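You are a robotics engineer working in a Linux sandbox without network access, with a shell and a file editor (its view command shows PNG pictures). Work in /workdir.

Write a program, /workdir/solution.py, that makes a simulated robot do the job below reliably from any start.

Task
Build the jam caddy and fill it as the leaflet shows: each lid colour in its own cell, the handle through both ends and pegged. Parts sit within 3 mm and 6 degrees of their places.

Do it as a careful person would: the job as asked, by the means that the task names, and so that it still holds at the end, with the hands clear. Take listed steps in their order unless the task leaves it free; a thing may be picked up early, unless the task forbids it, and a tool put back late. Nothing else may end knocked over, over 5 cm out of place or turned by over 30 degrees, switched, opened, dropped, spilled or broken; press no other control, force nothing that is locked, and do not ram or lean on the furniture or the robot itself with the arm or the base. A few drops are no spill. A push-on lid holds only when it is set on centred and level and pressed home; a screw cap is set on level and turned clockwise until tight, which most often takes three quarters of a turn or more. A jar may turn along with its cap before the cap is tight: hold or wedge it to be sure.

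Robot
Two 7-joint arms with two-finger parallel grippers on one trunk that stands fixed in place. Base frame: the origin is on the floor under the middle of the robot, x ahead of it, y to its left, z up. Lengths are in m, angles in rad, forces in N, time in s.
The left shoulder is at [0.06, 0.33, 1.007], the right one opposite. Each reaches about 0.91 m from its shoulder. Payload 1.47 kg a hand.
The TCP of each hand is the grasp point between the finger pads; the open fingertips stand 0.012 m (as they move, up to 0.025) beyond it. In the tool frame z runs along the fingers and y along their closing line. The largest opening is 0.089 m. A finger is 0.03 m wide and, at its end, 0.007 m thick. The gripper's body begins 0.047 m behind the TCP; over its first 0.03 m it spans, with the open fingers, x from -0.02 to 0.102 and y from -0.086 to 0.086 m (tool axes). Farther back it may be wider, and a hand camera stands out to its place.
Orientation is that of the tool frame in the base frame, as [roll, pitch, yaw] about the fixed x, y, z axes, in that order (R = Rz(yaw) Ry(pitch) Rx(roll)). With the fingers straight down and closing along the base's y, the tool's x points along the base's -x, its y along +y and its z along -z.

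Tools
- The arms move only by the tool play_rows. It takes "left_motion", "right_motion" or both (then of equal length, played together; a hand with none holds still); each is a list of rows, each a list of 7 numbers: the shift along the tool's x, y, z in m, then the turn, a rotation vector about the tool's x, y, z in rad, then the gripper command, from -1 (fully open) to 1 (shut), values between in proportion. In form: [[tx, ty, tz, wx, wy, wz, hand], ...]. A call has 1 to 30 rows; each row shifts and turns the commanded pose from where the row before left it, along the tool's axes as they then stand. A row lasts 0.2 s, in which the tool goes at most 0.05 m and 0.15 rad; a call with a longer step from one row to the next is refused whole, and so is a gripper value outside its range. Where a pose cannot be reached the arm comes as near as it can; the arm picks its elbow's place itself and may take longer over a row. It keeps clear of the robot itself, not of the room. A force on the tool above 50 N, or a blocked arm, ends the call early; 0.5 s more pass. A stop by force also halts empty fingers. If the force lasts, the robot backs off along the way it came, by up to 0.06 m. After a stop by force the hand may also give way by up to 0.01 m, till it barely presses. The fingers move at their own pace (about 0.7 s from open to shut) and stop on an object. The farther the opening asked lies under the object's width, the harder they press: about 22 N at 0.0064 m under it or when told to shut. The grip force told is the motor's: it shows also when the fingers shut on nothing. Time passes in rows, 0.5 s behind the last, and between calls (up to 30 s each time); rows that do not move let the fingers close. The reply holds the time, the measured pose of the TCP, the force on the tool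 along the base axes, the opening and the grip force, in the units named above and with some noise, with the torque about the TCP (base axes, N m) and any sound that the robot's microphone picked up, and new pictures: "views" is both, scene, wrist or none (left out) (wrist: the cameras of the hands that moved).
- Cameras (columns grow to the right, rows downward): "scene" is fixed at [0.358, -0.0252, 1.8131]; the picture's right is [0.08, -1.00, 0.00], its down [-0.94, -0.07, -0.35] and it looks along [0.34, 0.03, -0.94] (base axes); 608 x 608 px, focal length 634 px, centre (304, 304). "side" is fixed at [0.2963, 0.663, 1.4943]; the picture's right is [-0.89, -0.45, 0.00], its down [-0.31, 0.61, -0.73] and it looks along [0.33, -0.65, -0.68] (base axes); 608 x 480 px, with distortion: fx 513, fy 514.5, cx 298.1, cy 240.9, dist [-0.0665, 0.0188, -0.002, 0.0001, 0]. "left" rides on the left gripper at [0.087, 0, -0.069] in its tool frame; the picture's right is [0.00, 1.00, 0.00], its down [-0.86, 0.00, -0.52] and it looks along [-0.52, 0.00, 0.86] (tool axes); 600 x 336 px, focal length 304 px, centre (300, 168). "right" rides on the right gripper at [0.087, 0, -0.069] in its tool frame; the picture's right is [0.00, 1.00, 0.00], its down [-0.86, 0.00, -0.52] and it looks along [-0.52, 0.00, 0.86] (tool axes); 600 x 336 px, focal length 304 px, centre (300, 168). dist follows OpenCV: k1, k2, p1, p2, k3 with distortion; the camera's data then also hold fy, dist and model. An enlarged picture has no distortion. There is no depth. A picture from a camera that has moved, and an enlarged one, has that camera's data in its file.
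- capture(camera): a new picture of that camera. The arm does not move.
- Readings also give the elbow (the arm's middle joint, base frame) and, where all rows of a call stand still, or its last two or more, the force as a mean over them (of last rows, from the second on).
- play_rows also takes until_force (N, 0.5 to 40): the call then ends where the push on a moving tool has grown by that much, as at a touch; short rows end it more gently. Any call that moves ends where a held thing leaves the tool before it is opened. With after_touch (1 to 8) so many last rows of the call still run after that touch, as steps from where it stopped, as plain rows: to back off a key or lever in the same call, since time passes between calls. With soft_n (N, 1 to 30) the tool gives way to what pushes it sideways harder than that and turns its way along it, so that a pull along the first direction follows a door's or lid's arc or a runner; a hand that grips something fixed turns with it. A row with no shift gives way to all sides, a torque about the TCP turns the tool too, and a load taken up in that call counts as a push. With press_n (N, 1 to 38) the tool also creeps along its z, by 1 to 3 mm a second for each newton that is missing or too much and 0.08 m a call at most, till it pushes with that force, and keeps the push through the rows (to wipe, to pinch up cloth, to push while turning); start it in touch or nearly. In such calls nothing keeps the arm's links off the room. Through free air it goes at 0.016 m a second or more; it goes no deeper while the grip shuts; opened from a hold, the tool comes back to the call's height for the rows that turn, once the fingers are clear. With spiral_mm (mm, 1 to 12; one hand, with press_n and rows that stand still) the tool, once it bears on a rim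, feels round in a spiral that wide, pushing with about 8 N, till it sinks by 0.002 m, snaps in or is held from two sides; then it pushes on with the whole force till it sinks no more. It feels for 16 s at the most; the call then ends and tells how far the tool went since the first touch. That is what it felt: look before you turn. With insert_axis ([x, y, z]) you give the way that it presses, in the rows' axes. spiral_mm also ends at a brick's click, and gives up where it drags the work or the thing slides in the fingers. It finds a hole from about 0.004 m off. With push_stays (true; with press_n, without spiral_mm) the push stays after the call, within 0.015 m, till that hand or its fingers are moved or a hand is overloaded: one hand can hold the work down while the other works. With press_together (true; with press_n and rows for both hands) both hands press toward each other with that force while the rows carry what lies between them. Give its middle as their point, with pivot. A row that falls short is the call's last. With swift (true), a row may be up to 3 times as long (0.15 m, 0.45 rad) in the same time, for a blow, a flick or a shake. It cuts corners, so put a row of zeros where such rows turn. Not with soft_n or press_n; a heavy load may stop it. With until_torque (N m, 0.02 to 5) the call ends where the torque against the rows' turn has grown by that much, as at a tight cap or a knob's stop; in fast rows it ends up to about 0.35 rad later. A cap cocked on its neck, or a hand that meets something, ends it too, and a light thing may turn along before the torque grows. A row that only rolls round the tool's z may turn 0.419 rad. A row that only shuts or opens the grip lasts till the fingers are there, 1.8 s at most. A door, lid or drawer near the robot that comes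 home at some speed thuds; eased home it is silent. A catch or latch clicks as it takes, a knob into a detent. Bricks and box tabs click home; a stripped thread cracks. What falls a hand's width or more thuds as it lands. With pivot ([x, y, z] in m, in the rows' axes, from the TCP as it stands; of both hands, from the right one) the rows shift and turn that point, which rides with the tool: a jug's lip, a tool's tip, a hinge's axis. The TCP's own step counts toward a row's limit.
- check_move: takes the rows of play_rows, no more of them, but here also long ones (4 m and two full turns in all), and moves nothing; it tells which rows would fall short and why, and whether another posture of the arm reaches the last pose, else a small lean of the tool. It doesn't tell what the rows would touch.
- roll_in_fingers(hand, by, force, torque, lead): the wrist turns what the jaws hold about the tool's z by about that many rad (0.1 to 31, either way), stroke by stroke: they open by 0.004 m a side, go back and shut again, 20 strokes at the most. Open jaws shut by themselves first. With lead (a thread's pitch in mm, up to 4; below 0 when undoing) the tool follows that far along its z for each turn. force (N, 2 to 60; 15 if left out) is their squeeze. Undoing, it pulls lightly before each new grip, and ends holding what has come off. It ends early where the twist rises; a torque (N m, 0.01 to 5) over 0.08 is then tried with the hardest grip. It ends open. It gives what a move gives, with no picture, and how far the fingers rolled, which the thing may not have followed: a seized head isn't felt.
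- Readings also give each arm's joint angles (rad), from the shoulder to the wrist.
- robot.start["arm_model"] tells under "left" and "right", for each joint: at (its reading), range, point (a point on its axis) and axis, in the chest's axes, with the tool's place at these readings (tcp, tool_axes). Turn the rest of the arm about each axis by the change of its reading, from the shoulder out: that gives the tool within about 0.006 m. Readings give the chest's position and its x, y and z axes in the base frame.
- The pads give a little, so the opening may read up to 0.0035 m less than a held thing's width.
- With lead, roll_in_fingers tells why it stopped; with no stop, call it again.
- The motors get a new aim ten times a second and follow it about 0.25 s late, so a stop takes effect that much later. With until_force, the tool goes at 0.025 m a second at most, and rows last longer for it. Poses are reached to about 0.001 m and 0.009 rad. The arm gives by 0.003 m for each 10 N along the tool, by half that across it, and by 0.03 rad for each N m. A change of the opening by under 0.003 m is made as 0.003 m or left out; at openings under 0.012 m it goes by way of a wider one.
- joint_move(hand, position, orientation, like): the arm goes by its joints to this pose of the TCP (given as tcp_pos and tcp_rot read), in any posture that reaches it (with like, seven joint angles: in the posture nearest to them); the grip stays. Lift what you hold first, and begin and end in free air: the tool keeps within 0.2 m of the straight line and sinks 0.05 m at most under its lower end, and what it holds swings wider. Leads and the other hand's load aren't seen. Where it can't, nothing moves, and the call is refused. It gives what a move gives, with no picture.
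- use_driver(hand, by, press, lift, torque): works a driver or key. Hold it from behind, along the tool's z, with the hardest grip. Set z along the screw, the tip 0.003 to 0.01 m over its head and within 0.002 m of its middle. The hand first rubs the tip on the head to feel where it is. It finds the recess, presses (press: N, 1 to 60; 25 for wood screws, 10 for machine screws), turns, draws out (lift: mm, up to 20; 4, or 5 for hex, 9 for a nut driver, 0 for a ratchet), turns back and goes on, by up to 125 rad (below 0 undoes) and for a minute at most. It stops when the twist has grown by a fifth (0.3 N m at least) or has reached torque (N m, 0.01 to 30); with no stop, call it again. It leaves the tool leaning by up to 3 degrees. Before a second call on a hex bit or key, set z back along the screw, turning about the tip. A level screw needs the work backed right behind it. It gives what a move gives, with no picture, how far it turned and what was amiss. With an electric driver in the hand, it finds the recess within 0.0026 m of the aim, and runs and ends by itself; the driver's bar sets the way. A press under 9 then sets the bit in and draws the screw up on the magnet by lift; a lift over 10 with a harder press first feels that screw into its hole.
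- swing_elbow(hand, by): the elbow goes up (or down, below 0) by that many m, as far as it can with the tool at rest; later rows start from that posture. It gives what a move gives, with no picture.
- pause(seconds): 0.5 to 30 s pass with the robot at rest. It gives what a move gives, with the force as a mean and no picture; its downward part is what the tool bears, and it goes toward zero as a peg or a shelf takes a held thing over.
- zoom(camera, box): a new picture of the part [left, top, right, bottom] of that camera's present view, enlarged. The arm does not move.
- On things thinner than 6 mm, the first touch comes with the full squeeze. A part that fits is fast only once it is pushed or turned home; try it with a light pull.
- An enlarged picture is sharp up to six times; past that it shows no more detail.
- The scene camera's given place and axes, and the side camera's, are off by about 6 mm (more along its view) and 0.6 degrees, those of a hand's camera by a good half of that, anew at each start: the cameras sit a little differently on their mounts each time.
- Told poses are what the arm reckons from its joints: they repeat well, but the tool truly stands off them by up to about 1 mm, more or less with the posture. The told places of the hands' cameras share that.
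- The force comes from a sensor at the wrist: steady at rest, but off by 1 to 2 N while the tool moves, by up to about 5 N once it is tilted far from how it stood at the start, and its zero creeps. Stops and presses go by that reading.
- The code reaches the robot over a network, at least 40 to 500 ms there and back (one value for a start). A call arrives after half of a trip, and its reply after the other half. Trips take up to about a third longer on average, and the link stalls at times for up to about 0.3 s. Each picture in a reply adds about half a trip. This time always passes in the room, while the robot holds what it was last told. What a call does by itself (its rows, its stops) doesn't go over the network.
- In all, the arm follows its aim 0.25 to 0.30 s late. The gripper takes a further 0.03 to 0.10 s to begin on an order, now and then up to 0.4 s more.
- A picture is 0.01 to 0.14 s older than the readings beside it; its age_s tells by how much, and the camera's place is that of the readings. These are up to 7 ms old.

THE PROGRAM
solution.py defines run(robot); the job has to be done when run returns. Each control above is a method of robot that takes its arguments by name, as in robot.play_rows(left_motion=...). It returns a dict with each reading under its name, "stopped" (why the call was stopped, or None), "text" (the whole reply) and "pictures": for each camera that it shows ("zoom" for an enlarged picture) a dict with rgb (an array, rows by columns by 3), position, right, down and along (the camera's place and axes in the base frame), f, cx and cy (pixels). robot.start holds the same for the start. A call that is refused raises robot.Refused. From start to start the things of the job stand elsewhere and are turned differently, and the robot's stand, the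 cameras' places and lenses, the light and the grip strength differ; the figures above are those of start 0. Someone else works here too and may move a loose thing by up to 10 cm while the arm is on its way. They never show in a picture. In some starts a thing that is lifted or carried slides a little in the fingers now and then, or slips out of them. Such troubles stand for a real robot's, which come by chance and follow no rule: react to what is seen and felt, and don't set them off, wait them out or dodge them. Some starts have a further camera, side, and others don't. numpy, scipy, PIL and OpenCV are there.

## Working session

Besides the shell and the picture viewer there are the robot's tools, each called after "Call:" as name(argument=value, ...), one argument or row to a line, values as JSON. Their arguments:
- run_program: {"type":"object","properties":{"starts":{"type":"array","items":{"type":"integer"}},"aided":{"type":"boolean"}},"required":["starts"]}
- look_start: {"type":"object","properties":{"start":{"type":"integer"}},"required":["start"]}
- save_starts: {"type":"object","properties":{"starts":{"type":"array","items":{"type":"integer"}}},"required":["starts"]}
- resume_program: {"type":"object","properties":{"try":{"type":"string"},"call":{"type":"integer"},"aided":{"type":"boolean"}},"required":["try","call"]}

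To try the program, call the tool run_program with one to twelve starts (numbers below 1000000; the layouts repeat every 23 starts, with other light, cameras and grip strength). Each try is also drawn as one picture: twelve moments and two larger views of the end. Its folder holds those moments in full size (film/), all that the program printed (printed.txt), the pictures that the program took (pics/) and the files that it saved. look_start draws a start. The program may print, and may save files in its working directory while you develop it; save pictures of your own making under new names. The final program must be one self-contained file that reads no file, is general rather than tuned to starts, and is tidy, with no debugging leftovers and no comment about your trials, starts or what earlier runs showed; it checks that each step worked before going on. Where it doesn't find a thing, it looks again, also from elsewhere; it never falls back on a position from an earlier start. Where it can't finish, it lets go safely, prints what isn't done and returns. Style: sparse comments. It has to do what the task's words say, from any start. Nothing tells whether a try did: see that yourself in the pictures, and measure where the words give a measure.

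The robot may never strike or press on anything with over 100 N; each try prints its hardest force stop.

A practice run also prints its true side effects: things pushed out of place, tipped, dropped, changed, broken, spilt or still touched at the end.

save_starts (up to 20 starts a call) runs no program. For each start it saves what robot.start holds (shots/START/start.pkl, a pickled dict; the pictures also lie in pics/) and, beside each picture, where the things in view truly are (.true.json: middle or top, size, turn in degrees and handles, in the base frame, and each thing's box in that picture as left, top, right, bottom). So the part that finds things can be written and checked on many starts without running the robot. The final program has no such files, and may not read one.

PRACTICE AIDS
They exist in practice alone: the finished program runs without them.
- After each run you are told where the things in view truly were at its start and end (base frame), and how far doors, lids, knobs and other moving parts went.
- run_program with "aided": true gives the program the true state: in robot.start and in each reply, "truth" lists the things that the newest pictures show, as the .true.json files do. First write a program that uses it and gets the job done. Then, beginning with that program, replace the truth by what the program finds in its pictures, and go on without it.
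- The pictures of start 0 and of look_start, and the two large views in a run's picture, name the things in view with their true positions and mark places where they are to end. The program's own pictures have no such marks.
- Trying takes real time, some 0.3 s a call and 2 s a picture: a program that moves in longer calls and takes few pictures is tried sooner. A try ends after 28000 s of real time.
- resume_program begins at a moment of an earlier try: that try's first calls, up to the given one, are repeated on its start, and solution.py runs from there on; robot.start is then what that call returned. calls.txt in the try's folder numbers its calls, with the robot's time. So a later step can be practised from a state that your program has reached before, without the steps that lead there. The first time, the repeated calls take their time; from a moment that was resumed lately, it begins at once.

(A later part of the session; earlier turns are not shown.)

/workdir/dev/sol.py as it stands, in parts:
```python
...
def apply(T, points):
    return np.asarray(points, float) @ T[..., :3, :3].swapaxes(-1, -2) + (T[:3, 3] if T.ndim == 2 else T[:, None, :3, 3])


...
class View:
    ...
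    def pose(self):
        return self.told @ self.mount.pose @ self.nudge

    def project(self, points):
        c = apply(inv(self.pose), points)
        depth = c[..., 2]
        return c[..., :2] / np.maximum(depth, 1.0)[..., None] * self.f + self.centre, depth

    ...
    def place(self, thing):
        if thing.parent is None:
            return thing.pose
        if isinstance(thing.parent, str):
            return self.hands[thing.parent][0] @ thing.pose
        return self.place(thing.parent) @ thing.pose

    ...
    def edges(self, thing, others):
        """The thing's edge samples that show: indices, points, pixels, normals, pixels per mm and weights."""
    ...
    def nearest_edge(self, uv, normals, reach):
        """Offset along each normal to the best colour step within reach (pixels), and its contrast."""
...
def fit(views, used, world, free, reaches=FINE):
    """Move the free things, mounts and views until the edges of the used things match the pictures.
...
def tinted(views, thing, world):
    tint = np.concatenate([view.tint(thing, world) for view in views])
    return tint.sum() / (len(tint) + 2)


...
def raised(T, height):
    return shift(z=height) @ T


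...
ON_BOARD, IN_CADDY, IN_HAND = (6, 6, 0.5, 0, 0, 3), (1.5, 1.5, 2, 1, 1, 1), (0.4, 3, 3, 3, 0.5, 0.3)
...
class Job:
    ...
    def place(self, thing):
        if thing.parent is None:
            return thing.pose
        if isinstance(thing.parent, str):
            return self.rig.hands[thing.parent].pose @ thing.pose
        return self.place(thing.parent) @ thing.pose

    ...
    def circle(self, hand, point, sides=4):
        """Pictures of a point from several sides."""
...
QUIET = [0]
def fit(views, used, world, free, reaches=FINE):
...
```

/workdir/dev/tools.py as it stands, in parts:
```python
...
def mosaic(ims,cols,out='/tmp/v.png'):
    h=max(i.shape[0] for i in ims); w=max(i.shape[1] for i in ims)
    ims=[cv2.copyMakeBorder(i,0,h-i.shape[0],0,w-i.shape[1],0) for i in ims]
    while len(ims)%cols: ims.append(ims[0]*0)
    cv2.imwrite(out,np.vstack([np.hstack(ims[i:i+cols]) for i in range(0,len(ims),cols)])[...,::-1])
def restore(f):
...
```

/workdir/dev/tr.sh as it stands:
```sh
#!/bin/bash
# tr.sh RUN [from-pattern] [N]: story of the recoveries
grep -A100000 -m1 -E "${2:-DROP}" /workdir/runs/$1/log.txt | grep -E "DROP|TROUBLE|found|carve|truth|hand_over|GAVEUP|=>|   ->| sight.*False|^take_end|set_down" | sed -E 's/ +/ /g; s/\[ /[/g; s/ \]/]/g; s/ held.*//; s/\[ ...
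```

Call:
run_program(
  starts=[72,82,83,84,85,86,92,93,94,95,96,97],
  aided=true,
)

```text
start 72: the program ran to its end; ended at 1170 s after 585 calls; force stops 0; side effects: none; picture: runs/022_start72/film.png
truly, at the start (base frame, m): caddy frame middle [0.745, -0.028, 0.795], turned -92.0 degrees; side slat middle [0.606, 0.277, 0.748], turned -92.0 degrees; side slat middle [0.661, 0.275, 0.748], turned -92.0 degrees; long divider middle [0.719, 0.273, 0.748], turned -92.0 degrees; short divider middle [0.78, 0.341, 0.748], turned -92.0 degrees; short divider middle [0.775, 0.196, 0.748], turned -92.0 degrees; strawberry jam jar middle [0.675, -0.321, 0.76], turned -117.0 degrees; apricot jam jar middle [0.587, -0.403, 0.76], turned -100.0 degrees; plum jam jar middle [0.678, -0.236, 0.76], turned -83.0 degrees; gooseberry jam jar middle [0.59, -0.318, 0.76], turned -116.0 degrees; blueberry jam jar middle [0.672, -0.406, 0.76], turned -99.0 degrees; lemon jam jar middle [0.593, -0.233, 0.76], turned -82.0 degrees; handle bar middle [0.755, -0.318, 0.749], turned -92.0 degrees; peg middle [0.606, 0.137, 0.752], turned -92.0 degrees; peg middle [0.676, 0.135, 0.752], turned -92.0 degrees
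truly, at the end (base frame, m): caddy frame middle [0.629, -0.026, 0.795], turned -90.0 degrees; side slat middle [0.688, -0.026, 0.756], turned -90.0 degrees; side slat middle [0.57, -0.026, 0.756], turned -90.0 degrees; long divider middle [0.629, -0.026, 0.756], turned -90.0 degrees; short divider middle [0.629, 0.001, 0.756], turned -180.0 degrees; short divider middle [0.629, -0.054, 0.756], turned 0.0 degrees; strawberry jam jar middle [0.598, 0.03, 0.768], turned -116.0 degrees; apricot jam jar middle [0.598, -0.026, 0.768], turned -69.0 degrees; plum jam jar middle [0.599, -0.081, 0.768], turned -83.0 degrees; gooseberry jam jar middle [0.658, 0.031, 0.768], turned -99.0 degrees; blueberry jam jar middle [0.659, -0.025, 0.768], turned 54.0 degrees; lemon jam jar middle [0.659, -0.08, 0.768], turned -81.0 degrees; handle bar middle [0.629, -0.025, 0.838], turned 90.0 degrees; peg middle [0.629, 0.076, 0.844], turned 78.0 degrees; peg middle [0.628, -0.127, 0.844], turned -43.0 degrees; cream work board middle [0.805, -0.03, 0.738], turned -92.0 degrees
Trying again: the frame does not match its pictures.
The caddy is built and filled.

start 82: the program ran to its end; ended at 769 s after 362 calls; force stops 0; side effects: none; picture: runs/022_start82/film.png
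truly, at the start (base frame, m): caddy frame middle [0.741, -0.035, 0.795], turned -89.0 degrees; side slat middle [0.585, 0.262, 0.748], turned -89.0 degrees; side slat middle [0.64, 0.263, 0.748], turned -89.0 degrees; long divider middle [0.698, 0.264, 0.748], turned -89.0 degrees; short divider middle [0.756, 0.335, 0.748], turned -89.0 degrees; short divider middle [0.759, 0.19, 0.748], turned -89.0 degrees; strawberry jam jar middle [0.687, -0.331, 0.76], turned -114.0 degrees; apricot jam jar middle [0.604, -0.418, 0.76], turned -97.0 degrees; plum jam jar middle [0.686, -0.246, 0.76], turned -80.0 degrees; gooseberry jam jar middle [0.602, -0.333, 0.76], turned -113.0 degrees; blueberry jam jar middle [0.689, -0.416, 0.76], turned -96.0 degrees; lemon jam jar middle [0.601, -0.248, 0.76], turned -79.0 degrees; handle bar middle [0.767, -0.325, 0.749], turned -89.0 degrees; peg middle [0.593, 0.122, 0.752], turned -89.0 degrees; peg middle [0.663, 0.123, 0.752], turned -89.0 degrees
truly, at the end (base frame, m): caddy frame middle [0.625, -0.04, 0.795], turned -90.0 degrees; side slat middle [0.684, -0.039, 0.756], turned -90.0 degrees; side slat middle [0.566, -0.04, 0.756], turned -90.0 degrees; long divider middle [0.627, -0.061, 0.813], turned 89.0 degrees; short divider middle [0.756, 0.335, 0.748], turned -89.0 degrees; short divider middle [0.759, 0.19, 0.748], turned -89.0 degrees; strawberry jam jar middle [0.687, -0.331, 0.76], turned -114.0 degrees; apricot jam jar middle [0.604, -0.418, 0.76], turned -97.0 degrees; plum jam jar middle [0.686, -0.246, 0.76], turned -80.0 degrees; gooseberry jam jar middle [0.602, -0.333, 0.76], turned -113.0 degrees; blueberry jam jar middle [0.689, -0.416, 0.76], turned -96.0 degrees; lemon jam jar middle [0.601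, -0.248, 0.76], turned -79.0 degrees; handle bar middle [0.767, -0.325, 0.749], turned -89.0 degrees; peg middle [0.593, 0.122, 0.752], turned -89.0 degrees; peg middle [0.663, 0.123, 0.752], turned -89.0 degrees; cream work board middle [0.801, -0.034, 0.738], turned -89.0 degrees
Trying again: the long divider has slipped from the fingers.
Trying again: the long divider has slipped from the fingers.
Trying again: the right hand does not come free.
Trying again: the long divider is not to be found.
Trying again: the long divider is not to be found.
Not done, because the long divider is not to be found. Still to be set in: long divider, short divider, short divider, purple jar, orange jar, red jar, yellow jar, blue jar, green jar, handle, peg, peg.

start 83: the program ran to its end; ended at 1133 s after 639 calls; force stops 0; side effects: none; picture: runs/022_start83/film.png
truly, at the start (base frame, m): caddy frame middle [0.738, -0.065, 0.795], turned -87.0 degrees; side slat middle [0.572, 0.227, 0.748], turned -87.0 degrees; side slat middle [0.627, 0.23, 0.748], turned -87.0 degrees; long divider middle [0.685, 0.233, 0.748], turned -87.0 degrees; short divider middle [0.74, 0.306, 0.748], turned -87.0 degrees; short divider middle [0.748, 0.161, 0.748], turned -87.0 degrees; strawberry jam jar middle [0.695, -0.362, 0.76], turned -112.0 degrees; apricot jam jar middle [0.615, -0.452, 0.76], turned -95.0 degrees; plum jam jar middle [0.69, -0.278, 0.76], turned -78.0 degrees; gooseberry jam jar middle [0.61, -0.367, 0.76], turned -111.0 degrees; blueberry jam jar middle [0.699, -0.447, 0.76], turned -94.0 degrees; lemon jam jar middle [0.605, -0.282, 0.76], turned -77.0 degrees; handle bar middle [0.774, -0.353, 0.749], turned -87.0 degrees; peg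 middle [0.585, 0.087, 0.752], turned -87.0 degrees; peg middle [0.654, 0.091, 0.752], turned -87.0 degrees
truly, at the end (base frame, m): caddy frame middle [0.624, -0.07, 0.795], turned -89.0 degrees; side slat middle [0.683, -0.07, 0.756], turned -89.0 degrees; side slat middle [0.565, -0.071, 0.756], turned -89.0 degrees; long divider middle [0.624, -0.07, 0.756], turned -89.0 degrees; short divider middle [0.624, -0.042, 0.756], turned 1.0 degrees; short divider middle [0.625, -0.097, 0.756], turned -1.0 degrees; strawberry jam jar middle [0.593, -0.014, 0.768], turned -114.0 degrees; apricot jam jar middle [0.594, -0.071, 0.768], turned -52.0 degrees; plum jam jar middle [0.595, -0.123, 0.768], turned -83.0 degrees; gooseberry jam jar middle [0.655, -0.015, 0.768], turned -85.0 degrees; blueberry jam jar middle [0.655, -0.07, 0.768], turned -7.0 degrees; lemon jam jar middle [0.656, -0.125, 0.768], turned -97.0 degrees; handle bar middle [0.624, -0.07, 0.838], turned 90.0 degrees; peg middle [0.623, 0.031, 0.844], turned -44.0 degrees; peg middle [0.625, -0.172, 0.844], turned 57.0 degrees; cream work board middle [0.798, -0.061, 0.738], turned -87.0 degrees
Trying again: the handle is not to be seen.
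The caddy is built and filled.

start 84: the program ran to its end; ended at 918 s after 615 calls; force stops 0; side effects: none; picture: runs/022_start84/film.png
truly, at the start (base frame, m): caddy frame middle [0.734, 0.021, 0.795], turned -91.0 degrees; side slat middle [0.589, 0.323, 0.748], turned -91.0 degrees; side slat middle [0.644, 0.323, 0.748], turned -91.0 degrees; long divider middle [0.702, 0.322, 0.748], turned -91.0 degrees; short divider middle [0.762, 0.391, 0.748], turned -91.0 degrees; short divider middle [0.759, 0.246, 0.748], turned -91.0 degrees; strawberry jam jar middle [0.669, -0.273, 0.76], turned -116.0 degrees; apricot jam jar middle [0.582, -0.357, 0.76], turned -99.0 degrees; plum jam jar middle [0.67, -0.188, 0.76], turned -82.0 degrees; gooseberry jam jar middle [0.584, -0.272, 0.76], turned -115.0 degrees; blueberry jam jar middle [0.667, -0.358, 0.76], turned -98.0 degrees; lemon jam jar middle [0.585, -0.187, 0.76], turned -81.0 degrees; handle bar middle [0.749, -0.269, 0.749], turned -91.0 degrees; peg middle [0.591, 0.183, 0.752], turned -91.0 degrees; peg middle [0.661, 0.182, 0.752], turned -91.0 degrees
truly, at the end (base frame, m): caddy frame middle [0.614, 0.027, 0.795], turned -90.0 degrees; side slat middle [0.673, 0.027, 0.756], turned -90.0 degrees; side slat middle [0.555, 0.027, 0.756], turned -90.0 degrees; long divider middle [0.614, 0.027, 0.756], turned -90.0 degrees; short divider middle [0.613, 0.055, 0.756], turned 0.0 degrees; short divider middle [0.613, 0.0, 0.756], turned -1.0 degrees; strawberry jam jar middle [0.583, 0.083, 0.768], turned -116.0 degrees; apricot jam jar middle [0.584, 0.028, 0.768], turned 7.0 degrees; plum jam jar middle [0.583, -0.028, 0.768], turned -82.0 degrees; gooseberry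 jam jar middle [0.645, 0.082, 0.768], turned -100.0 degrees; blueberry jam jar middle [0.644, 0.027, 0.768], turned 53.0 degrees; lemon jam jar middle [0.645, -0.028, 0.768], turned -79.0 degrees; handle bar middle [0.614, 0.025, 0.838], turned -90.0 degrees; peg middle [0.613, 0.127, 0.844], turned -51.0 degrees; peg middle [0.613, -0.077, 0.844], turned -70.0 degrees; cream work board middle [0.794, 0.02, 0.738], turned -91.0 degrees
Trying again: the short divider has slipped from the fingers.
The caddy is built and filled.

start 85: the program ran to its end; ended at 904 s after 497 calls; force stops 0; side effects: none; picture: runs/022_start85/film.png
truly, at the start (base frame, m): caddy frame middle [0.726, 0.056, 0.795], turned -89.0 degrees; side slat middle [0.571, 0.353, 0.748], turned -89.0 degrees; side slat middle [0.626, 0.354, 0.748], turned -89.0 degrees; long divider middle [0.684, 0.355, 0.748], turned -89.0 degrees; short divider middle [0.742, 0.426, 0.748], turned -89.0 degrees; short divider middle [0.744, 0.281, 0.748], turned -89.0 degrees; strawberry jam jar middle [0.671, -0.24, 0.76], turned -114.0 degrees; apricot jam jar middle [0.587, -0.327, 0.76], turned -97.0 degrees; plum jam jar middle [0.67, -0.155, 0.76], turned -80.0 degrees; gooseberry jam jar middle [0.586, -0.242, 0.76], turned -113.0 degrees; blueberry jam jar middle [0.672, -0.325, 0.76], turned -96.0 degrees; lemon jam jar middle [0.585, -0.157, 0.76], turned -79.0 degrees; handle bar middle [0.751, -0.234, 0.749], turned -89.0 degrees; peg middle [0.578, 0.213, 0.752], turned -89.0 degrees; peg middle [0.648, 0.214, 0.752], turned -89.0 degrees
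truly, at the end (base frame, m): caddy frame middle [0.607, 0.054, 0.795], turned -90.0 degrees; side slat middle [0.666, 0.054, 0.756], turned -90.0 degrees; side slat middle [0.548, 0.054, 0.756], turned -90.0 degrees; long divider middle [0.607, 0.054, 0.756], turned -89.0 degrees; short divider middle [0.607, 0.027, 0.756], turned -179.0 degrees; short divider middle [0.744, 0.281, 0.748], turned -89.0 degrees; strawberry jam jar middle [0.671, -0.24, 0.76], turned -114.0 degrees; apricot jam jar middle [0.587, -0.327, 0.76], turned -97.0 degrees; plum jam jar middle [0.67, -0.155, 0.76], turned -80.0 degrees; gooseberry jam jar middle [0.586, -0.242, 0.76], turned -113.0 degrees; blueberry jam jar middle [0.672, -0.325, 0.76], turned -96.0 degrees; lemon jam jar middle [0.585, -0.157, 0.76], turned -79.0 degrees; handle bar middle [0.751, -0.234, 0.749], turned -89.0 degrees; peg middle [0.578, 0.213, 0.752], turned -89.0 degrees; peg middle [0.648, 0.214, 0.752], turned -89.0 degrees; cream work board middle [0.786, 0.057, 0.738], turned -89.0 degrees
Trying again: the short divider does not sit in its place.
Trying again: the short divider is not to be seen.
Trying again: the short divider is not to be found.
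Trying again: the short divider is not to be seen.
Trying again: the short divider is not to be found.
Not done, because the short divider is not to be found. Still to be set in: short divider, short divider, purple jar, orange jar, red jar, yellow jar, blue jar, green jar, handle, peg, peg.

start 86: the program ran to its end; ended at 790 s after 564 calls; force stops 0; side effects: none; picture: runs/022_start86/film.png
truly, at the start (base frame, m): caddy frame middle [0.713, -0.066, 0.795], turned -91.0 degrees; side slat middle [0.567, 0.237, 0.748], turned -91.0 degrees; side slat middle [0.622, 0.236, 0.748], turned -91.0 degrees; long divider middle [0.68, 0.235, 0.748], turned -91.0 degrees; short divider middle [0.74, 0.304, 0.748], turned -91.0 degrees; short divider middle [0.738, 0.159, 0.748], turned -91.0 degrees; strawberry jam jar middle [0.648, -0.36, 0.76], turned -116.0 degrees; apricot jam jar middle [0.562, -0.443, 0.76], turned -99.0 degrees; plum jam jar middle [0.649, -0.275, 0.76], turned -82.0 degrees; gooseberry jam jar middle [0.563, -0.358, 0.76], turned -115.0 degrees; blueberry jam jar middle [0.647, -0.445, 0.76], turned -98.0 degrees; lemon jam jar middle [0.564, -0.273, 0.76], turned -81.0 degrees; handle bar middle [0.728, -0.356, 0.749], turned -91.0 degrees; peg middle [0.57, 0.097, 0.752], turned -91.0 degrees; peg middle [0.64, 0.095, 0.752], turned -91.0 degrees; cream work board middle [0.773, -0.067, 0.738], turned -91.0 degrees
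truly, at the end (base frame, m): caddy frame middle [0.599, -0.069, 0.795], turned -91.0 degrees; side slat middle [0.658, -0.069, 0.756], turned -91.0 degrees; side slat middle [0.54, -0.068, 0.756], turned -90.0 degrees; long divider middle [0.599, -0.069, 0.756], turned -91.0 degrees; short divider middle [0.6, -0.041, 0.756], turned 0.0 degrees; short divider middle [0.599, -0.096, 0.756], turned 0.0 degrees; strawberry jam jar middle [0.569, -0.012, 0.768], turned -116.0 degrees; apricot jam jar middle [0.568, -0.069, 0.768], turned -67.0 degrees; plum jam jar middle [0.567, -0.124, 0.768], turned -82.0 degrees; gooseberry jam jar middle [0.63, -0.014, 0.768], turned -86.0 degrees; blueberry jam jar middle [0.629, -0.067, 0.768], turned 62.0 degrees; lemon jam jar middle [0.631, -0.123, 0.768], turned -111.0 degrees; handle bar middle [0.599, -0.067, 0.838], turned 89.0 degrees; peg middle [0.601, 0.034, 0.844], turned -40.0 degrees; peg middle [0.598, -0.169, 0.844], turned -9.0 degrees; cream work board middle [0.773, -0.067, 0.738], turned -91.0 degrees
The caddy is built and filled.

start 92: the program ran to its end; ended at 852 s after 539 calls; force stops 0; side effects: none; picture: runs/022_start92/film.png
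truly, at the start (base frame, m): caddy frame middle [0.746, 0.0, 0.795], turned -91.0 degrees; side slat middle [0.599, 0.302, 0.748], turned -91.0 degrees; side slat middle [0.654, 0.301, 0.748], turned -91.0 degrees; long divider middle [0.712, 0.301, 0.748], turned -91.0 degrees; short divider middle [0.772, 0.37, 0.748], turned -91.0 degrees; short divider middle [0.771, 0.225, 0.748], turned -91.0 degrees; strawberry jam jar middle [0.683, -0.294, 0.76], turned -116.0 degrees; apricot jam jar middle [0.597, -0.378, 0.76], turned -99.0 degrees; plum jam jar middle [0.684, -0.209, 0.76], turned -82.0 degrees; gooseberry jam jar middle [0.598, -0.293, 0.76], turned -115.0 degrees; blueberry jam jar middle [0.682, -0.379, 0.76], turned -98.0 degrees; lemon jam jar middle [0.599, -0.208, 0.76], turned -81.0 degrees; handle bar middle [0.763, -0.29, 0.749], turned -91.0 degrees; peg middle [0.603, 0.162, 0.752], turned -91.0 degrees; peg middle [0.673, 0.161, 0.752], turned -91.0 degrees; scrap tin middle [0.715, 0.71, 0.734], turned -90.0 degrees
truly, at the end (base frame, m): caddy frame middle [0.63, 0.008, 0.795], turned -90.0 degrees; side slat middle [0.689, 0.007, 0.756], turned -90.0 degrees; side slat middle [0.572, 0.008, 0.756], turned -90.0 degrees; long divider middle [0.63, 0.007, 0.756], turned -90.0 degrees; short divider middle [0.63, 0.034, 0.756], turned 180.0 degrees; short divider middle [0.63, -0.021, 0.756], turned 0.0 degrees; strawberry jam jar middle [0.6, 0.064, 0.768], turned -117.0 degrees; apricot jam jar middle [0.6, 0.008, 0.768], turned -70.0 degrees; plum jam jar middle [0.601, -0.047, 0.768], turned -80.0 degrees; gooseberry jam jar middle [0.66, 0.063, 0.768], turned -98.0 degrees; blueberry jam jar middle [0.661, 0.008, 0.768],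 turned 51.0 degrees; lemon jam jar middle [0.663, -0.047, 0.768], turned -81.0 degrees; handle bar middle [0.631, 0.007, 0.838], turned -90.0 degrees; peg middle [0.631, 0.109, 0.844], turned -43.0 degrees; peg middle [0.631, -0.095, 0.844], turned -44.0 degrees; cream work board middle [0.806, 0.0, 0.738], turned -91.0 degrees
The caddy is built and filled.

start 93: the program ran to its end; ended at 785 s after 536 calls; force stops 0; side effects: none; picture: runs/022_start93/film.png
truly, at the start (base frame, m): caddy frame middle [0.743, 0.02, 0.795], turned -87.0 degrees; side slat middle [0.576, 0.311, 0.748], turned -87.0 degrees; side slat middle [0.631, 0.314, 0.748], turned -87.0 degrees; long divider middle [0.689, 0.317, 0.748], turned -87.0 degrees; short divider middle [0.744, 0.39, 0.748], turned -87.0 degrees; short divider middle [0.752, 0.245, 0.748], turned -87.0 degrees; strawberry jam jar middle [0.7, -0.278, 0.76], turned -112.0 degrees; apricot jam jar middle [0.62, -0.368, 0.76], turned -95.0 degrees; plum jam jar middle [0.695, -0.193, 0.76], turned -78.0 degrees; gooseberry jam jar middle [0.615, -0.283, 0.76], turned -111.0 degrees; blueberry jam jar middle [0.705, -0.363, 0.76], turned -94.0 degrees; lemon jam jar middle [0.61, -0.198, 0.76], turned -77.0 degrees; handle bar middle [0.779, -0.269, 0.749], turned -87.0 degrees; peg middle [0.589, 0.171, 0.752], turned -87.0 degrees; peg middle [0.659, 0.175, 0.752], turned -87.0 degrees
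truly, at the end (base frame, m): caddy frame middle [0.624, 0.019, 0.795], turned -90.0 degrees; side slat middle [0.683, 0.019, 0.756], turned -90.0 degrees; side slat middle [0.565, 0.019, 0.756], turned -90.0 degrees; long divider middle [0.624, 0.019, 0.756], turned -90.0 degrees; short divider middle [0.624, -0.009, 0.756], turned 179.0 degrees; short divider middle [0.624, 0.047, 0.756], turned 0.0 degrees; strawberry jam jar middle [0.594, 0.074, 0.768], turned -115.0 degrees; apricot jam jar middle [0.593, 0.019, 0.768], turned -54.0 degrees; plum jam jar middle [0.594, -0.036, 0.768], turned -83.0 degrees; gooseberry jam jar middle [0.655, 0.075, 0.768], turned -100.0 degrees; blueberry jam jar middle [0.654, 0.019, 0.768], turned 53.0 degrees; lemon jam jar middle [0.655, -0.036, 0.768], turned -81.0 degrees; handle bar middle [0.624, 0.019, 0.838], turned -91.0 degrees; peg middle [0.625, 0.12, 0.844], turned -45.0 degrees; peg middle [0.622, -0.083, 0.844], turned -27.0 degrees; cream work board middle [0.803, 0.023, 0.738], turned -87.0 degrees
The caddy is built and filled.

start 94: the program ran to its end; ended at 873 s after 549 calls; force stops 0; side effects: none; picture: runs/022_start94/film.png
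truly, at the start (base frame, m): caddy frame middle [0.716, 0.061, 0.795], turned -89.0 degrees; side slat middle [0.559, 0.357, 0.748], turned -89.0 degrees; side slat middle [0.614, 0.359, 0.748], turned -89.0 degrees; long divider middle [0.672, 0.36, 0.748], turned -89.0 degrees; short divider middle [0.73, 0.431, 0.748], turned -89.0 degrees; short divider middle [0.733, 0.286, 0.748], turned -89.0 degrees; strawberry jam jar middle [0.662, -0.236, 0.76], turned -114.0 degrees; apricot jam jar middle [0.579, -0.322, 0.76], turned -97.0 degrees; plum jam jar middle [0.66, -0.151, 0.76], turned -80.0 degrees; gooseberry jam jar middle [0.577, -0.237, 0.76], turned -113.0 degrees; blueberry jam jar middle [0.664, -0.321, 0.76], turned -96.0 degrees; lemon jam jar middle [0.575, -0.152, 0.76], turned -79.0 degrees; handle bar middle [0.742, -0.229, 0.749], turned -89.0 degrees; peg middle [0.567, 0.218, 0.752], turned -89.0 degrees; peg middle [0.637, 0.219, 0.752], turned -89.0 degrees
truly, at the end (base frame, m): caddy frame middle [0.598, 0.059, 0.795], turned -90.0 degrees; side slat middle [0.657, 0.059, 0.756], turned -90.0 degrees; side slat middle [0.539, 0.059, 0.756], turned -90.0 degrees; long divider middle [0.598, 0.059, 0.756], turned -90.0 degrees; short divider middle [0.598, 0.032, 0.756], turned -180.0 degrees; short divider middle [0.598, 0.087, 0.756], turned 0.0 degrees; strawberry jam jar middle [0.568, 0.115, 0.768], turned -115.0 degrees; apricot jam jar middle [0.568, 0.06, 0.768], turned 7.0 degrees; plum jam jar middle [0.568, 0.005, 0.768], turned -84.0 degrees; gooseberry jam jar middle [0.629, 0.114, 0.768], turned -100.0 degrees; blueberry jam jar middle [0.629, 0.06, 0.768], turned 55.0 degrees; lemon jam jar middle [0.63, 0.005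, 0.768], turned -77.0 degrees; handle bar middle [0.598, 0.059, 0.838], turned -90.0 degrees; peg middle [0.598, 0.16, 0.844], turned -40.0 degrees; peg middle [0.598, -0.043, 0.844], turned -86.0 degrees; cream work board middle [0.776, 0.062, 0.738], turned -89.0 degrees
The caddy is built and filled.

start 95: the program ran to its end; ended at 910 s after 560 calls; force stops 0; side effects: none; picture: runs/022_start95/film.png
truly, at the start (base frame, m): caddy frame middle [0.745, -0.028, 0.795], turned -92.0 degrees; side slat middle [0.606, 0.277, 0.748], turned -92.0 degrees; side slat middle [0.661, 0.275, 0.748], turned -92.0 degrees; long divider middle [0.719, 0.273, 0.748], turned -92.0 degrees; short divider middle [0.78, 0.341, 0.748], turned -92.0 degrees; short divider middle [0.775, 0.196, 0.748], turned -92.0 degrees; strawberry jam jar middle [0.675, -0.321, 0.76], turned -117.0 degrees; apricot jam jar middle [0.587, -0.403, 0.76], turned -100.0 degrees; plum jam jar middle [0.678, -0.236, 0.76], turned -83.0 degrees; gooseberry jam jar middle [0.59, -0.318, 0.76], turned -116.0 degrees; blueberry jam jar middle [0.672, -0.406, 0.76], turned -99.0 degrees; lemon jam jar middle [0.593, -0.233, 0.76], turned -82.0 degrees; handle bar middle [0.755, -0.319, 0.749], turned -92.0 degrees; peg middle [0.606, 0.137, 0.752], turned -92.0 degrees; peg middle [0.676, 0.134, 0.752], turned -92.0 degrees
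truly, at the end (base frame, m): caddy frame middle [0.638, -0.031, 0.795], turned -89.0 degrees; side slat middle [0.697, -0.03, 0.756], turned -89.0 degrees; side slat middle [0.579, -0.032, 0.756], turned -89.0 degrees; long divider middle [0.638, -0.03, 0.756], turned -90.0 degrees; short divider middle [0.638, -0.002, 0.756], turned -180.0 degrees; short divider middle [0.638, -0.058, 0.756], turned 1.0 degrees; strawberry jam jar middle [0.607, 0.026, 0.768], turned -113.0 degrees; apricot jam jar middle [0.607, -0.031, 0.768], turned -73.0 degrees; plum jam jar middle [0.607, -0.085, 0.768], turned -79.0 degrees; gooseberry jam jar middle [0.667, 0.027, 0.768], turned -98.0 degrees; blueberry jam jar middle [0.668, -0.03, 0.768], turned 54.0 degrees; lemon jam jar middle [0.67, -0.084, 0.768], turned -79.0 degrees; handle bar middle [0.638, -0.03, 0.838], turned 91.0 degrees; peg middle [0.637, 0.072, 0.844], turned -39.0 degrees; peg middle [0.64, -0.132, 0.844], turned -42.0 degrees; cream work board middle [0.805, -0.03, 0.738], turned -92.0 degrees
The caddy is built and filled.

start 96: the program ran to its end; ended at 851 s after 584 calls; force stops 0; side effects: none; picture: runs/022_start96/film.png
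truly, at the start (base frame, m): caddy frame middle [0.731, -0.01, 0.795], turned -92.0 degrees; side slat middle [0.589, 0.294, 0.748], turned -92.0 degrees; side slat middle [0.644, 0.293, 0.748], turned -92.0 degrees; long divider middle [0.702, 0.291, 0.748], turned -92.0 degrees; short divider middle [0.763, 0.36, 0.748], turned -92.0 degrees; short divider middle [0.759, 0.215, 0.748], turned -92.0 degrees; strawberry jam jar middle [0.663, -0.303, 0.76], turned -117.0 degrees; apricot jam jar middle [0.576, -0.386, 0.76], turned -100.0 degrees; plum jam jar middle [0.665, -0.218, 0.76], turned -83.0 degrees; gooseberry jam jar middle [0.578, -0.301, 0.76], turned -116.0 degrees; blueberry jam jar middle [0.661, -0.388, 0.76], turned -99.0 degrees; lemon jam jar middle [0.58, -0.216, 0.76], turned -82.0 degrees; handle bar middle [0.743, -0.3, 0.749], turned -92.0 degrees; peg middle [0.59, 0.154, 0.752], turned -92.0 degrees; peg middle [0.66, 0.152, 0.752], turned -92.0 degrees; cream work board middle [0.791, -0.011, 0.738], turned -92.0 degrees
truly, at the end (base frame, m): caddy frame middle [0.617, -0.01, 0.795], turned -90.0 degrees; side slat middle [0.676, -0.01, 0.756], turned -90.0 degrees; side slat middle [0.558, -0.01, 0.756], turned -90.0 degrees; long divider middle [0.617, -0.011, 0.756], turned -90.0 degrees; short divider middle [0.617, 0.017, 0.756], turned -180.0 degrees; short divider middle [0.617, -0.039, 0.756], turned 0.0 degrees; strawberry jam jar middle [0.586, 0.045, 0.768], turned -113.0 degrees; apricot jam jar middle [0.586, -0.01, 0.768], turned -66.0 degrees; plum jam jar middle [0.587, -0.065, 0.768], turned -81.0 degrees; gooseberry jam jar middle [0.647, 0.047, 0.768], turned -99.0 degrees; blueberry jam jar middle [0.648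, -0.01, 0.768], turned 53.0 degrees; lemon jam jar middle [0.648, -0.066, 0.768], turned -78.0 degrees; handle bar middle [0.616, -0.011, 0.838], turned -90.0 degrees; peg middle [0.616, 0.091, 0.844], turned -43.0 degrees; peg middle [0.617, -0.112, 0.844], turned -93.0 degrees; cream work board middle [0.791, -0.011, 0.738], turned -92.0 degrees
The caddy is built and filled.

start 97: the program ran to its end; ended at 1343 s after 756 calls; force stops 0; side effects: none; picture: runs/022_start97/film.png
truly, at the start (base frame, m): caddy frame middle [0.724, -0.042, 0.795], turned -93.0 degrees; side slat middle [0.587, 0.264, 0.748], turned -93.0 degrees; side slat middle [0.642, 0.262, 0.748], turned -93.0 degrees; long divider middle [0.7, 0.259, 0.748], turned -93.0 degrees; short divider middle [0.763, 0.326, 0.748], turned -93.0 degrees; short divider middle [0.756, 0.181, 0.748], turned -93.0 degrees; strawberry jam jar middle [0.65, -0.334, 0.76], turned -118.0 degrees; apricot jam jar middle [0.562, -0.415, 0.76], turned -101.0 degrees; plum jam jar middle [0.654, -0.249, 0.76], turned -84.0 degrees; gooseberry jam jar middle [0.565, -0.33, 0.76], turned -117.0 degrees; blueberry jam jar middle [0.646, -0.419, 0.76], turned -100.0 degrees; lemon jam jar middle [0.569, -0.245, 0.76], turned -83.0 degrees; handle bar middle [0.73, -0.333, 0.749], turned -93.0 degrees; peg middle [0.586, 0.124, 0.752], turned -93.0 degrees; peg middle [0.656, 0.121, 0.752], turned -93.0 degrees; cream work board middle [0.784, -0.045, 0.738], turned -93.0 degrees
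truly, at the end (base frame, m): caddy frame middle [0.609, -0.037, 0.795], turned -91.0 degrees; side slat middle [0.669, -0.037, 0.756], turned -91.0 degrees; side slat middle [0.55, -0.036, 0.756], turned -91.0 degrees; long divider middle [0.61, -0.036, 0.756], turned -91.0 degrees; short divider middle [0.61, -0.008, 0.756], turned 179.0 degrees; short divider middle [0.609, -0.064, 0.756], turned 0.0 degrees; strawberry jam jar middle [0.58, 0.019, 0.768], turned -115.0 degrees; apricot jam jar middle [0.58, -0.037, 0.768], turned -70.0 degrees; plum jam jar middle [0.578, -0.092, 0.768], turned -46.0 degrees; gooseberry jam jar middle [0.641, 0.019, 0.768], turned -101.0 degrees; blueberry jam jar middle [0.642, -0.037, 0.768], turned -100.0 degrees; lemon jam jar middle [0.64, -0.093, 0.768], turned -76.0 degrees; handle bar middle [0.609, -0.037, 0.838], turned 89.0 degrees; peg middle [0.61, 0.065, 0.844], turned -43.0 degrees; peg middle [0.607, -0.138, 0.844], turned -43.0 degrees; cream work board middle [0.783, -0.045, 0.738], turned -93.0 degrees
Trying again: the purple jar has slipped from the fingers.
Trying again: the purple jar is not to be seen.
The caddy is built and filled.
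```

```bash
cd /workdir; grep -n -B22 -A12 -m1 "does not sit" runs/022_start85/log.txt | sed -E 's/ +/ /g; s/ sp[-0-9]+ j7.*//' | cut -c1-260
```

```text
238- settle short divider 0.62 0.75 d[ 0.14 -0. 1.84 1.13 -0.14 0.07]
239- fit13 frame 0.91/1140.5 d[-0.18 -1.14 -0.5 -0. -0. -0.14] long divider 0.96/259.0 d[ 0.13 -0.11 -0.03 0. -0.08 -0.06] short divider 0.93/236.5 d[-0.1 -0.3 -1.43 -0.36 0.21 -0.21] nudge 0.68 1.57 1.29
240- #204 play_ l (568.2,24.2,819.2 h-179.46 t163.7) w5.9 F[ 0.4 -0.5 0.4]
241- #205 play_ l (567.7,25.5,817.1 h-179.46 t163.7) w5.9 F[ 0.4 -0.2 0. ]
242- lined [ 0.67 0.03 -0.33 -0.08 0.07 0.08]
243-ease left [call 205, 829s]
244- #206 play_ l (567.8,25.6,817.3 h-179.46 t163.7) w5.9 F[ 0.46 -0.12 -0.03]
245- #207 play_ l (567.8,25.3,811.1 h-179.46 t163.7) w5.9 F[ 0.37 -0.2 0.03]
246- #208 play_ l (567.8,25.3,809.2 h-179.46 t163.7) w5.9 F[ 0.28 -0.06 0.47]
247- eased True
248-ease left [call 208, 837s]
249- #209 play_ l (567.8,25.3,809.2 h-179.46 t163.7) w5.9 F[ 0.27 -0.02 0.52]
250- #210 play_ l (568.0,25.4,793.9 h-179.46 t163.7) w5.9 F[ 0.67 -0.47 0.16]
251- #211 play_ l (567.8,25.4,792.1 h-179.46 t163.7) w5.9 F[ 0.66 -0.21 0.25]
252- eased True
253- #212 play_ l (568.1,25.2,781.8 h-179.46 t163.7) w5.9 F[ 0.4 -0.4 0.3]
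254-release left long divider [call 212, 851s]
255- #213 play_ l (568.1,25.2,781.7 h-179.46 t163.7) w13.9 F[ 0.34 -0.49 0.46]
256- #214 play_ l (568.0,25.3,831.8 h-179.46 t163.7) w13.9 F[ 0.6 -0.2 0.1]
257- #215 play_ l (568.1,25.2,831.7 h-179.46 t163.7) w88.8 F[ 0.64 -0.19 0.19]
258- settle short divider 0.86 0.70 d[-0.89 -0.58 -6.36 0.53 -0.4 0.22]
259- fit14 frame 0.90/1150.5 d[-0.21 -1.12 -0.65 -0. -0. -0.11] long divider 0.94/245.0 d[ 0.19 -0. -0.03 0. -0.31 -0.06] short divider 0.89/158.0 d[ 0.81 -0.01 -0.21 -1.11 0.29 -0.5 ] nudge 0.78 1.64 1.22
260:TROUBLE the short divider does not sit in its place
261-clear_hands [call 218, 861s]
262- #219 play_ l (568.1,25.2,831.7 h-179.46 t163.7) w88.8 F[ 0.7 -0.24 0.19]
263- #220 play_ l (567.3,25.6,912.4 h-179.46 t163.7) w88.8 F[ 0.3 -0.5 0.1]
264- #221 play_ l (400.5,150.7,908.2 h90.10 t179.9) w88.8 F[ 0.7 0.3 -0.2]
265- #222 joint l (399.9,150.1,849.2 h89.87 t179.8) w88.8 F[0.7 0.2 0.1]
266- #223 play_ l (399.7,149.7,849.6 h89.87 t179.9) w88.8 F[ 0.74 0.52 -0.01]
267- #224 play_ r (515.5,-132.3,973.5 h63.94 t158.2) w88.8 F[-0.01 -0.61 0.21]
268- #225 play_ r (515.6,-132.3,973.5 h63.94 t158.2) w88.8 F[-0.01 -0.61 0.2 ]
269- #226 play_ r (406.6,-148.5,912.9 h-103.11 t178.4) w88.8 F[-0.1 -0.2 0.4]
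270- #227 play_ r (400.0,-149.7,908.6 h-90.10 t179.6) w88.8 F[ 0.2 -0.2 0. ]
271- #228 joint r (400.2,-149.7,850.2 h-90.10 t179.8) w88.8 F[ 0.1 -0.3 0.2]
272- #229 play_ r (400.1,-149.7,850.4 h-90.10 t179.8) w88.8 F[ 0.15 -0.27 0.32]
```

```bash
cd /workdir/dev && cat > t65.py <<'E'
from tools import *
import sol; sol.QUIET[0]=9
V,U,W,free,re=restore('/workdir/runs/022_start85/fit014.pkl'); t=U[-1]
print(t.pose[:3,3]); ims=[]
for dz in (0,6.4):
    P=t.pose; t.pose=raised(P,dz)
    print(dz,fit(V,[t],W,{t:IN_CADDY})[t],tinted(V,t,W),t.pose[:3,3],[np.round(fit([v],[t],W,{},(0.6,))[t],2) for v in V])
    for v in V:
        c,d=v.project(apply(v.place(t),(0,0,18))); S=560; z=S/(150*v.f/d)
        M=np.array([[z,0,S/2-z*c[0]],[0,z,S/2-z*c[1]]]); im=cv2.warpAffine(v.rgb,M,(S,S),flags=cv2.INTER_CUBIC)
        k,X,uv,nn,sc,w=v.edges(t,W); off,cc=v.nearest_edge(uv,nn,np.maximum(.7*sc,1.5))
        for a,o,q,s in zip(uv*z+M[:,2],off,cc,sc): cv2.circle(im,(int(a[0]*16),int(a[1]*16)),16,(0,255,0) if abs(o/s)<max(.4,.6/s) and q>.05 else (255,0,255),-1,cv2.LINE_AA,4)
        ims.append(im)
    t.pose=P
mosaic(ims,3)
E
python t65.py
```

```text
[  0.82 -28.46  -3.99]
0 (np.float64(0.9253246753246753), np.float64(154.0)) 0.69597113 [  0.74 -28.71  -5.17] [array([  0.98, 101.  ]), array([ 0.6, 24. ]), array([ 1., 29.])]
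6.4 (np.float64(0.7493734335839599), np.float64(199.5)) 0.6846538 [  1.23 -28.4    2.47] [array([  0.96, 112.  ]), array([ 0.86, 36.  ]), array([ 0.29, 53.  ])]
```

View /tmp/v.png

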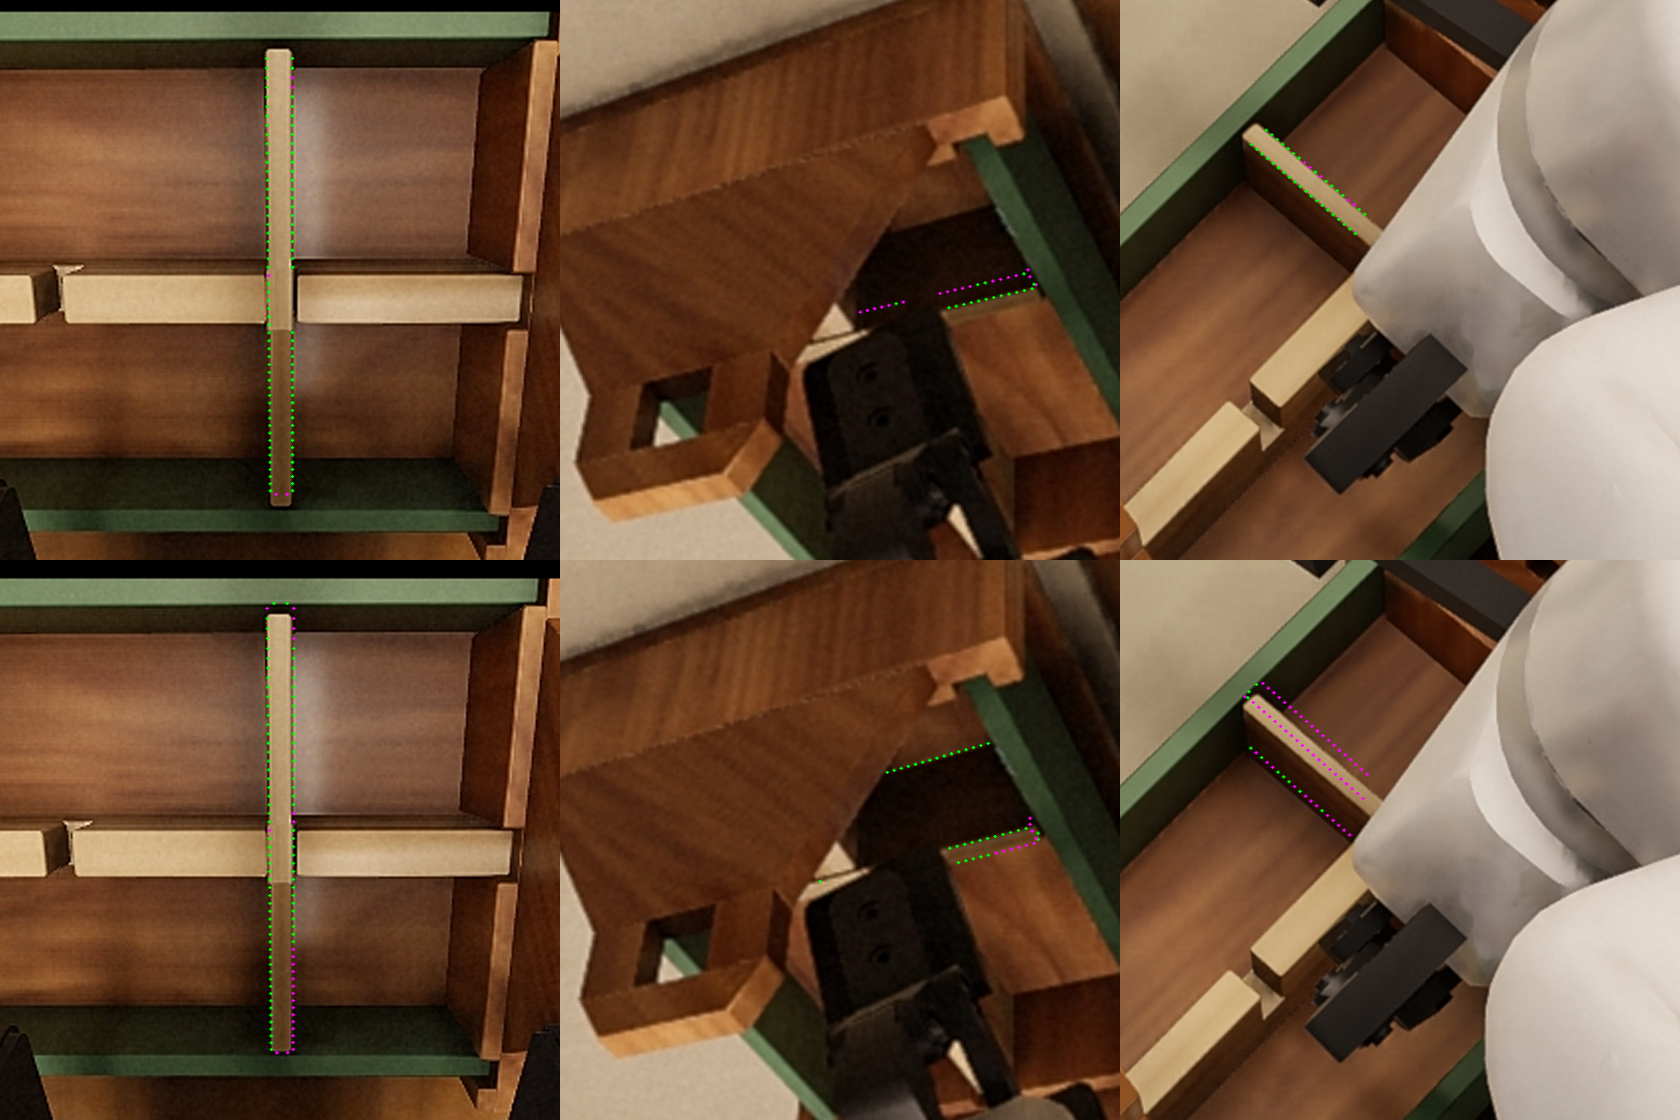

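```bash
cd /workdir && dev/tr.sh 022_start85 "does not sit" 60 | grep -v truth | cut -c1-140 | head -34; echo; dev/tr.sh 022_start82 "slipped" 60 | cut -c1-150 | head -30
```

```text
TROUBLE the short divider does not sit in its place
 carve80 short divider scene 1216px -> False middle [629. 77. 818.] h-2 t160
 carve84 short divider scene 1066px -> True middle [605. -30. 771.] h-89 t28
 found short divider (604.3,-21.9,756.3 h-88.89 t28.3)
 -> left 13.026635214943912 (572.3,-30.7,794.9 h-178.89 t160.0)
 sight85 short divider r30 False 0.28 0.05 (604.3,-21.9,756.3 h-88.89 t28.3) moved 0.0
 sight85 short divider r130 False 0.28 0.05 (604.3,-21.9,756.3 h-88.89 t28.3) moved 0.0
TROUBLE the short divider is not to be seen
 carve93 short divider scene 1060px -> False middle [630. 77. 820.] h-2 t160
 carve97 short divider scene 933px -> False middle [604. -30. 771.] h-89 t30
 carve107 short divider right 508px -> False middle [595. -259. 778.] h-36 t106
TROUBLE the short divider is not to be found
 carve117 short divider scene 1054px -> False middle [627. 87. 821.] h1 t178
 carve121 short divider scene 826px -> True middle [605. -30. 771.] h91 t28
 found short divider (604.5,-22.0,756.1 h91.01 t28.1)
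 -> left 12.98540857991185 (572.5,-34.7,794.6 h-178.99 t160.0)
 sight122 short divider r30 False 0.42 0.13 (604.5,-22.0,756.1 h91.01 t28.1) moved 0.0
 sight122 short divider r130 False 0.42 0.13 (604.5,-22.0,756.1 h91.01 t28.1) moved 0.0
TROUBLE the short divider is not to be seen
 carve130 short divider scene 1064px -> False middle [630. 76. 819.] h-2 t160
 carve134 short divider scene 819px -> False middle [605. -35. 769.] h91 t17
 carve144 short divider right 468px -> False middle [562. -219. 865.] h-102 t123
TROUBLE the short divider is not to be found
 carve154 short divider scene 1055px -> False middle [624. 92. 870.] h1 t11
 carve158 short divider scene 811px -> False middle [604. -23. 787.] h91 t107
 carve168 short divider right 425px -> False middle [564. -211. 863.] h-100 t4
TROUBLE the short divider is not to be found
 raise Trouble(f"the {thing.name} is not to be found")
<run_path>.Trouble: the short divider is not to be found

TROUBLE the long divider has slipped from the fingers
 truth [([0.632, -0.05, 0.763], -60.0, 66, [0.738, 0.788])]
 carve54 long divider scene 6842px -> True middle [631. -49. 764.] h30 t65
 found long divider (617.3,-56.0,757.4 h29.77 t65.5)
 -> right 35.81389936017307 (631.2,-49.3,774.7 h-60.23 t180.0)
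set_down right 
TROUBLE the long divider has slipped from the fingers
TROUBLE the right hand does not come free
 truth [([0.627, -0.061, 0.813], 89.0, 48, [0.738, 0.887])]
 carve67 long divider scene 7767px -> False middle [597. -42. 864.] h2 t151
 truth [([0.627, -0.061, 0.813], 89.0, 48, [0.738, 0.887])]
 carve71 long divider scene 1456px -> False middle [565. -44. 765.] h177 t168
TROUBLE the long divider is not to be found
 truth [([0.627, -0.061, 0.813], 89.0, 48, [0.738, 0.887])]
 carve87 long divider scene 9681px -> False middle [594. -39. 862.] h1 t161
 truth [([0.627, -0.061, 0.813], 89.0, 48, [0.738, 0.887])]
 carve91 long divider scene 4698px -> False middle [634. -54. 857.] h1 t24
 truth [([0.627, -0.061, 0.813], 89.0, 48, [0.738, 0.887])]
 carve95 long divider scene 2218px -> False middle [600. 3. 746.] h143 t20
TROUBLE the long divider is not to be found
 truth [([0.627, -0.061, 0.813], 89.0, 48, [0.738, 0.887])]
 carve111 long divider scene 9120px -> False middle [634. -89. 816.] h-179 t67
 truth [([0.627, -0.061, 0.813], 89.0, 48, [0.738, 0.887])]
 carve115 long divider scene 4704px -> False middle [672. -45. 735.] h1 t77
TROUBLE the long divider is not to be found
 raise Trouble(f"the {thing.name} is not to be found")
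<run_path>.Trouble: the long divider is not to be found
```

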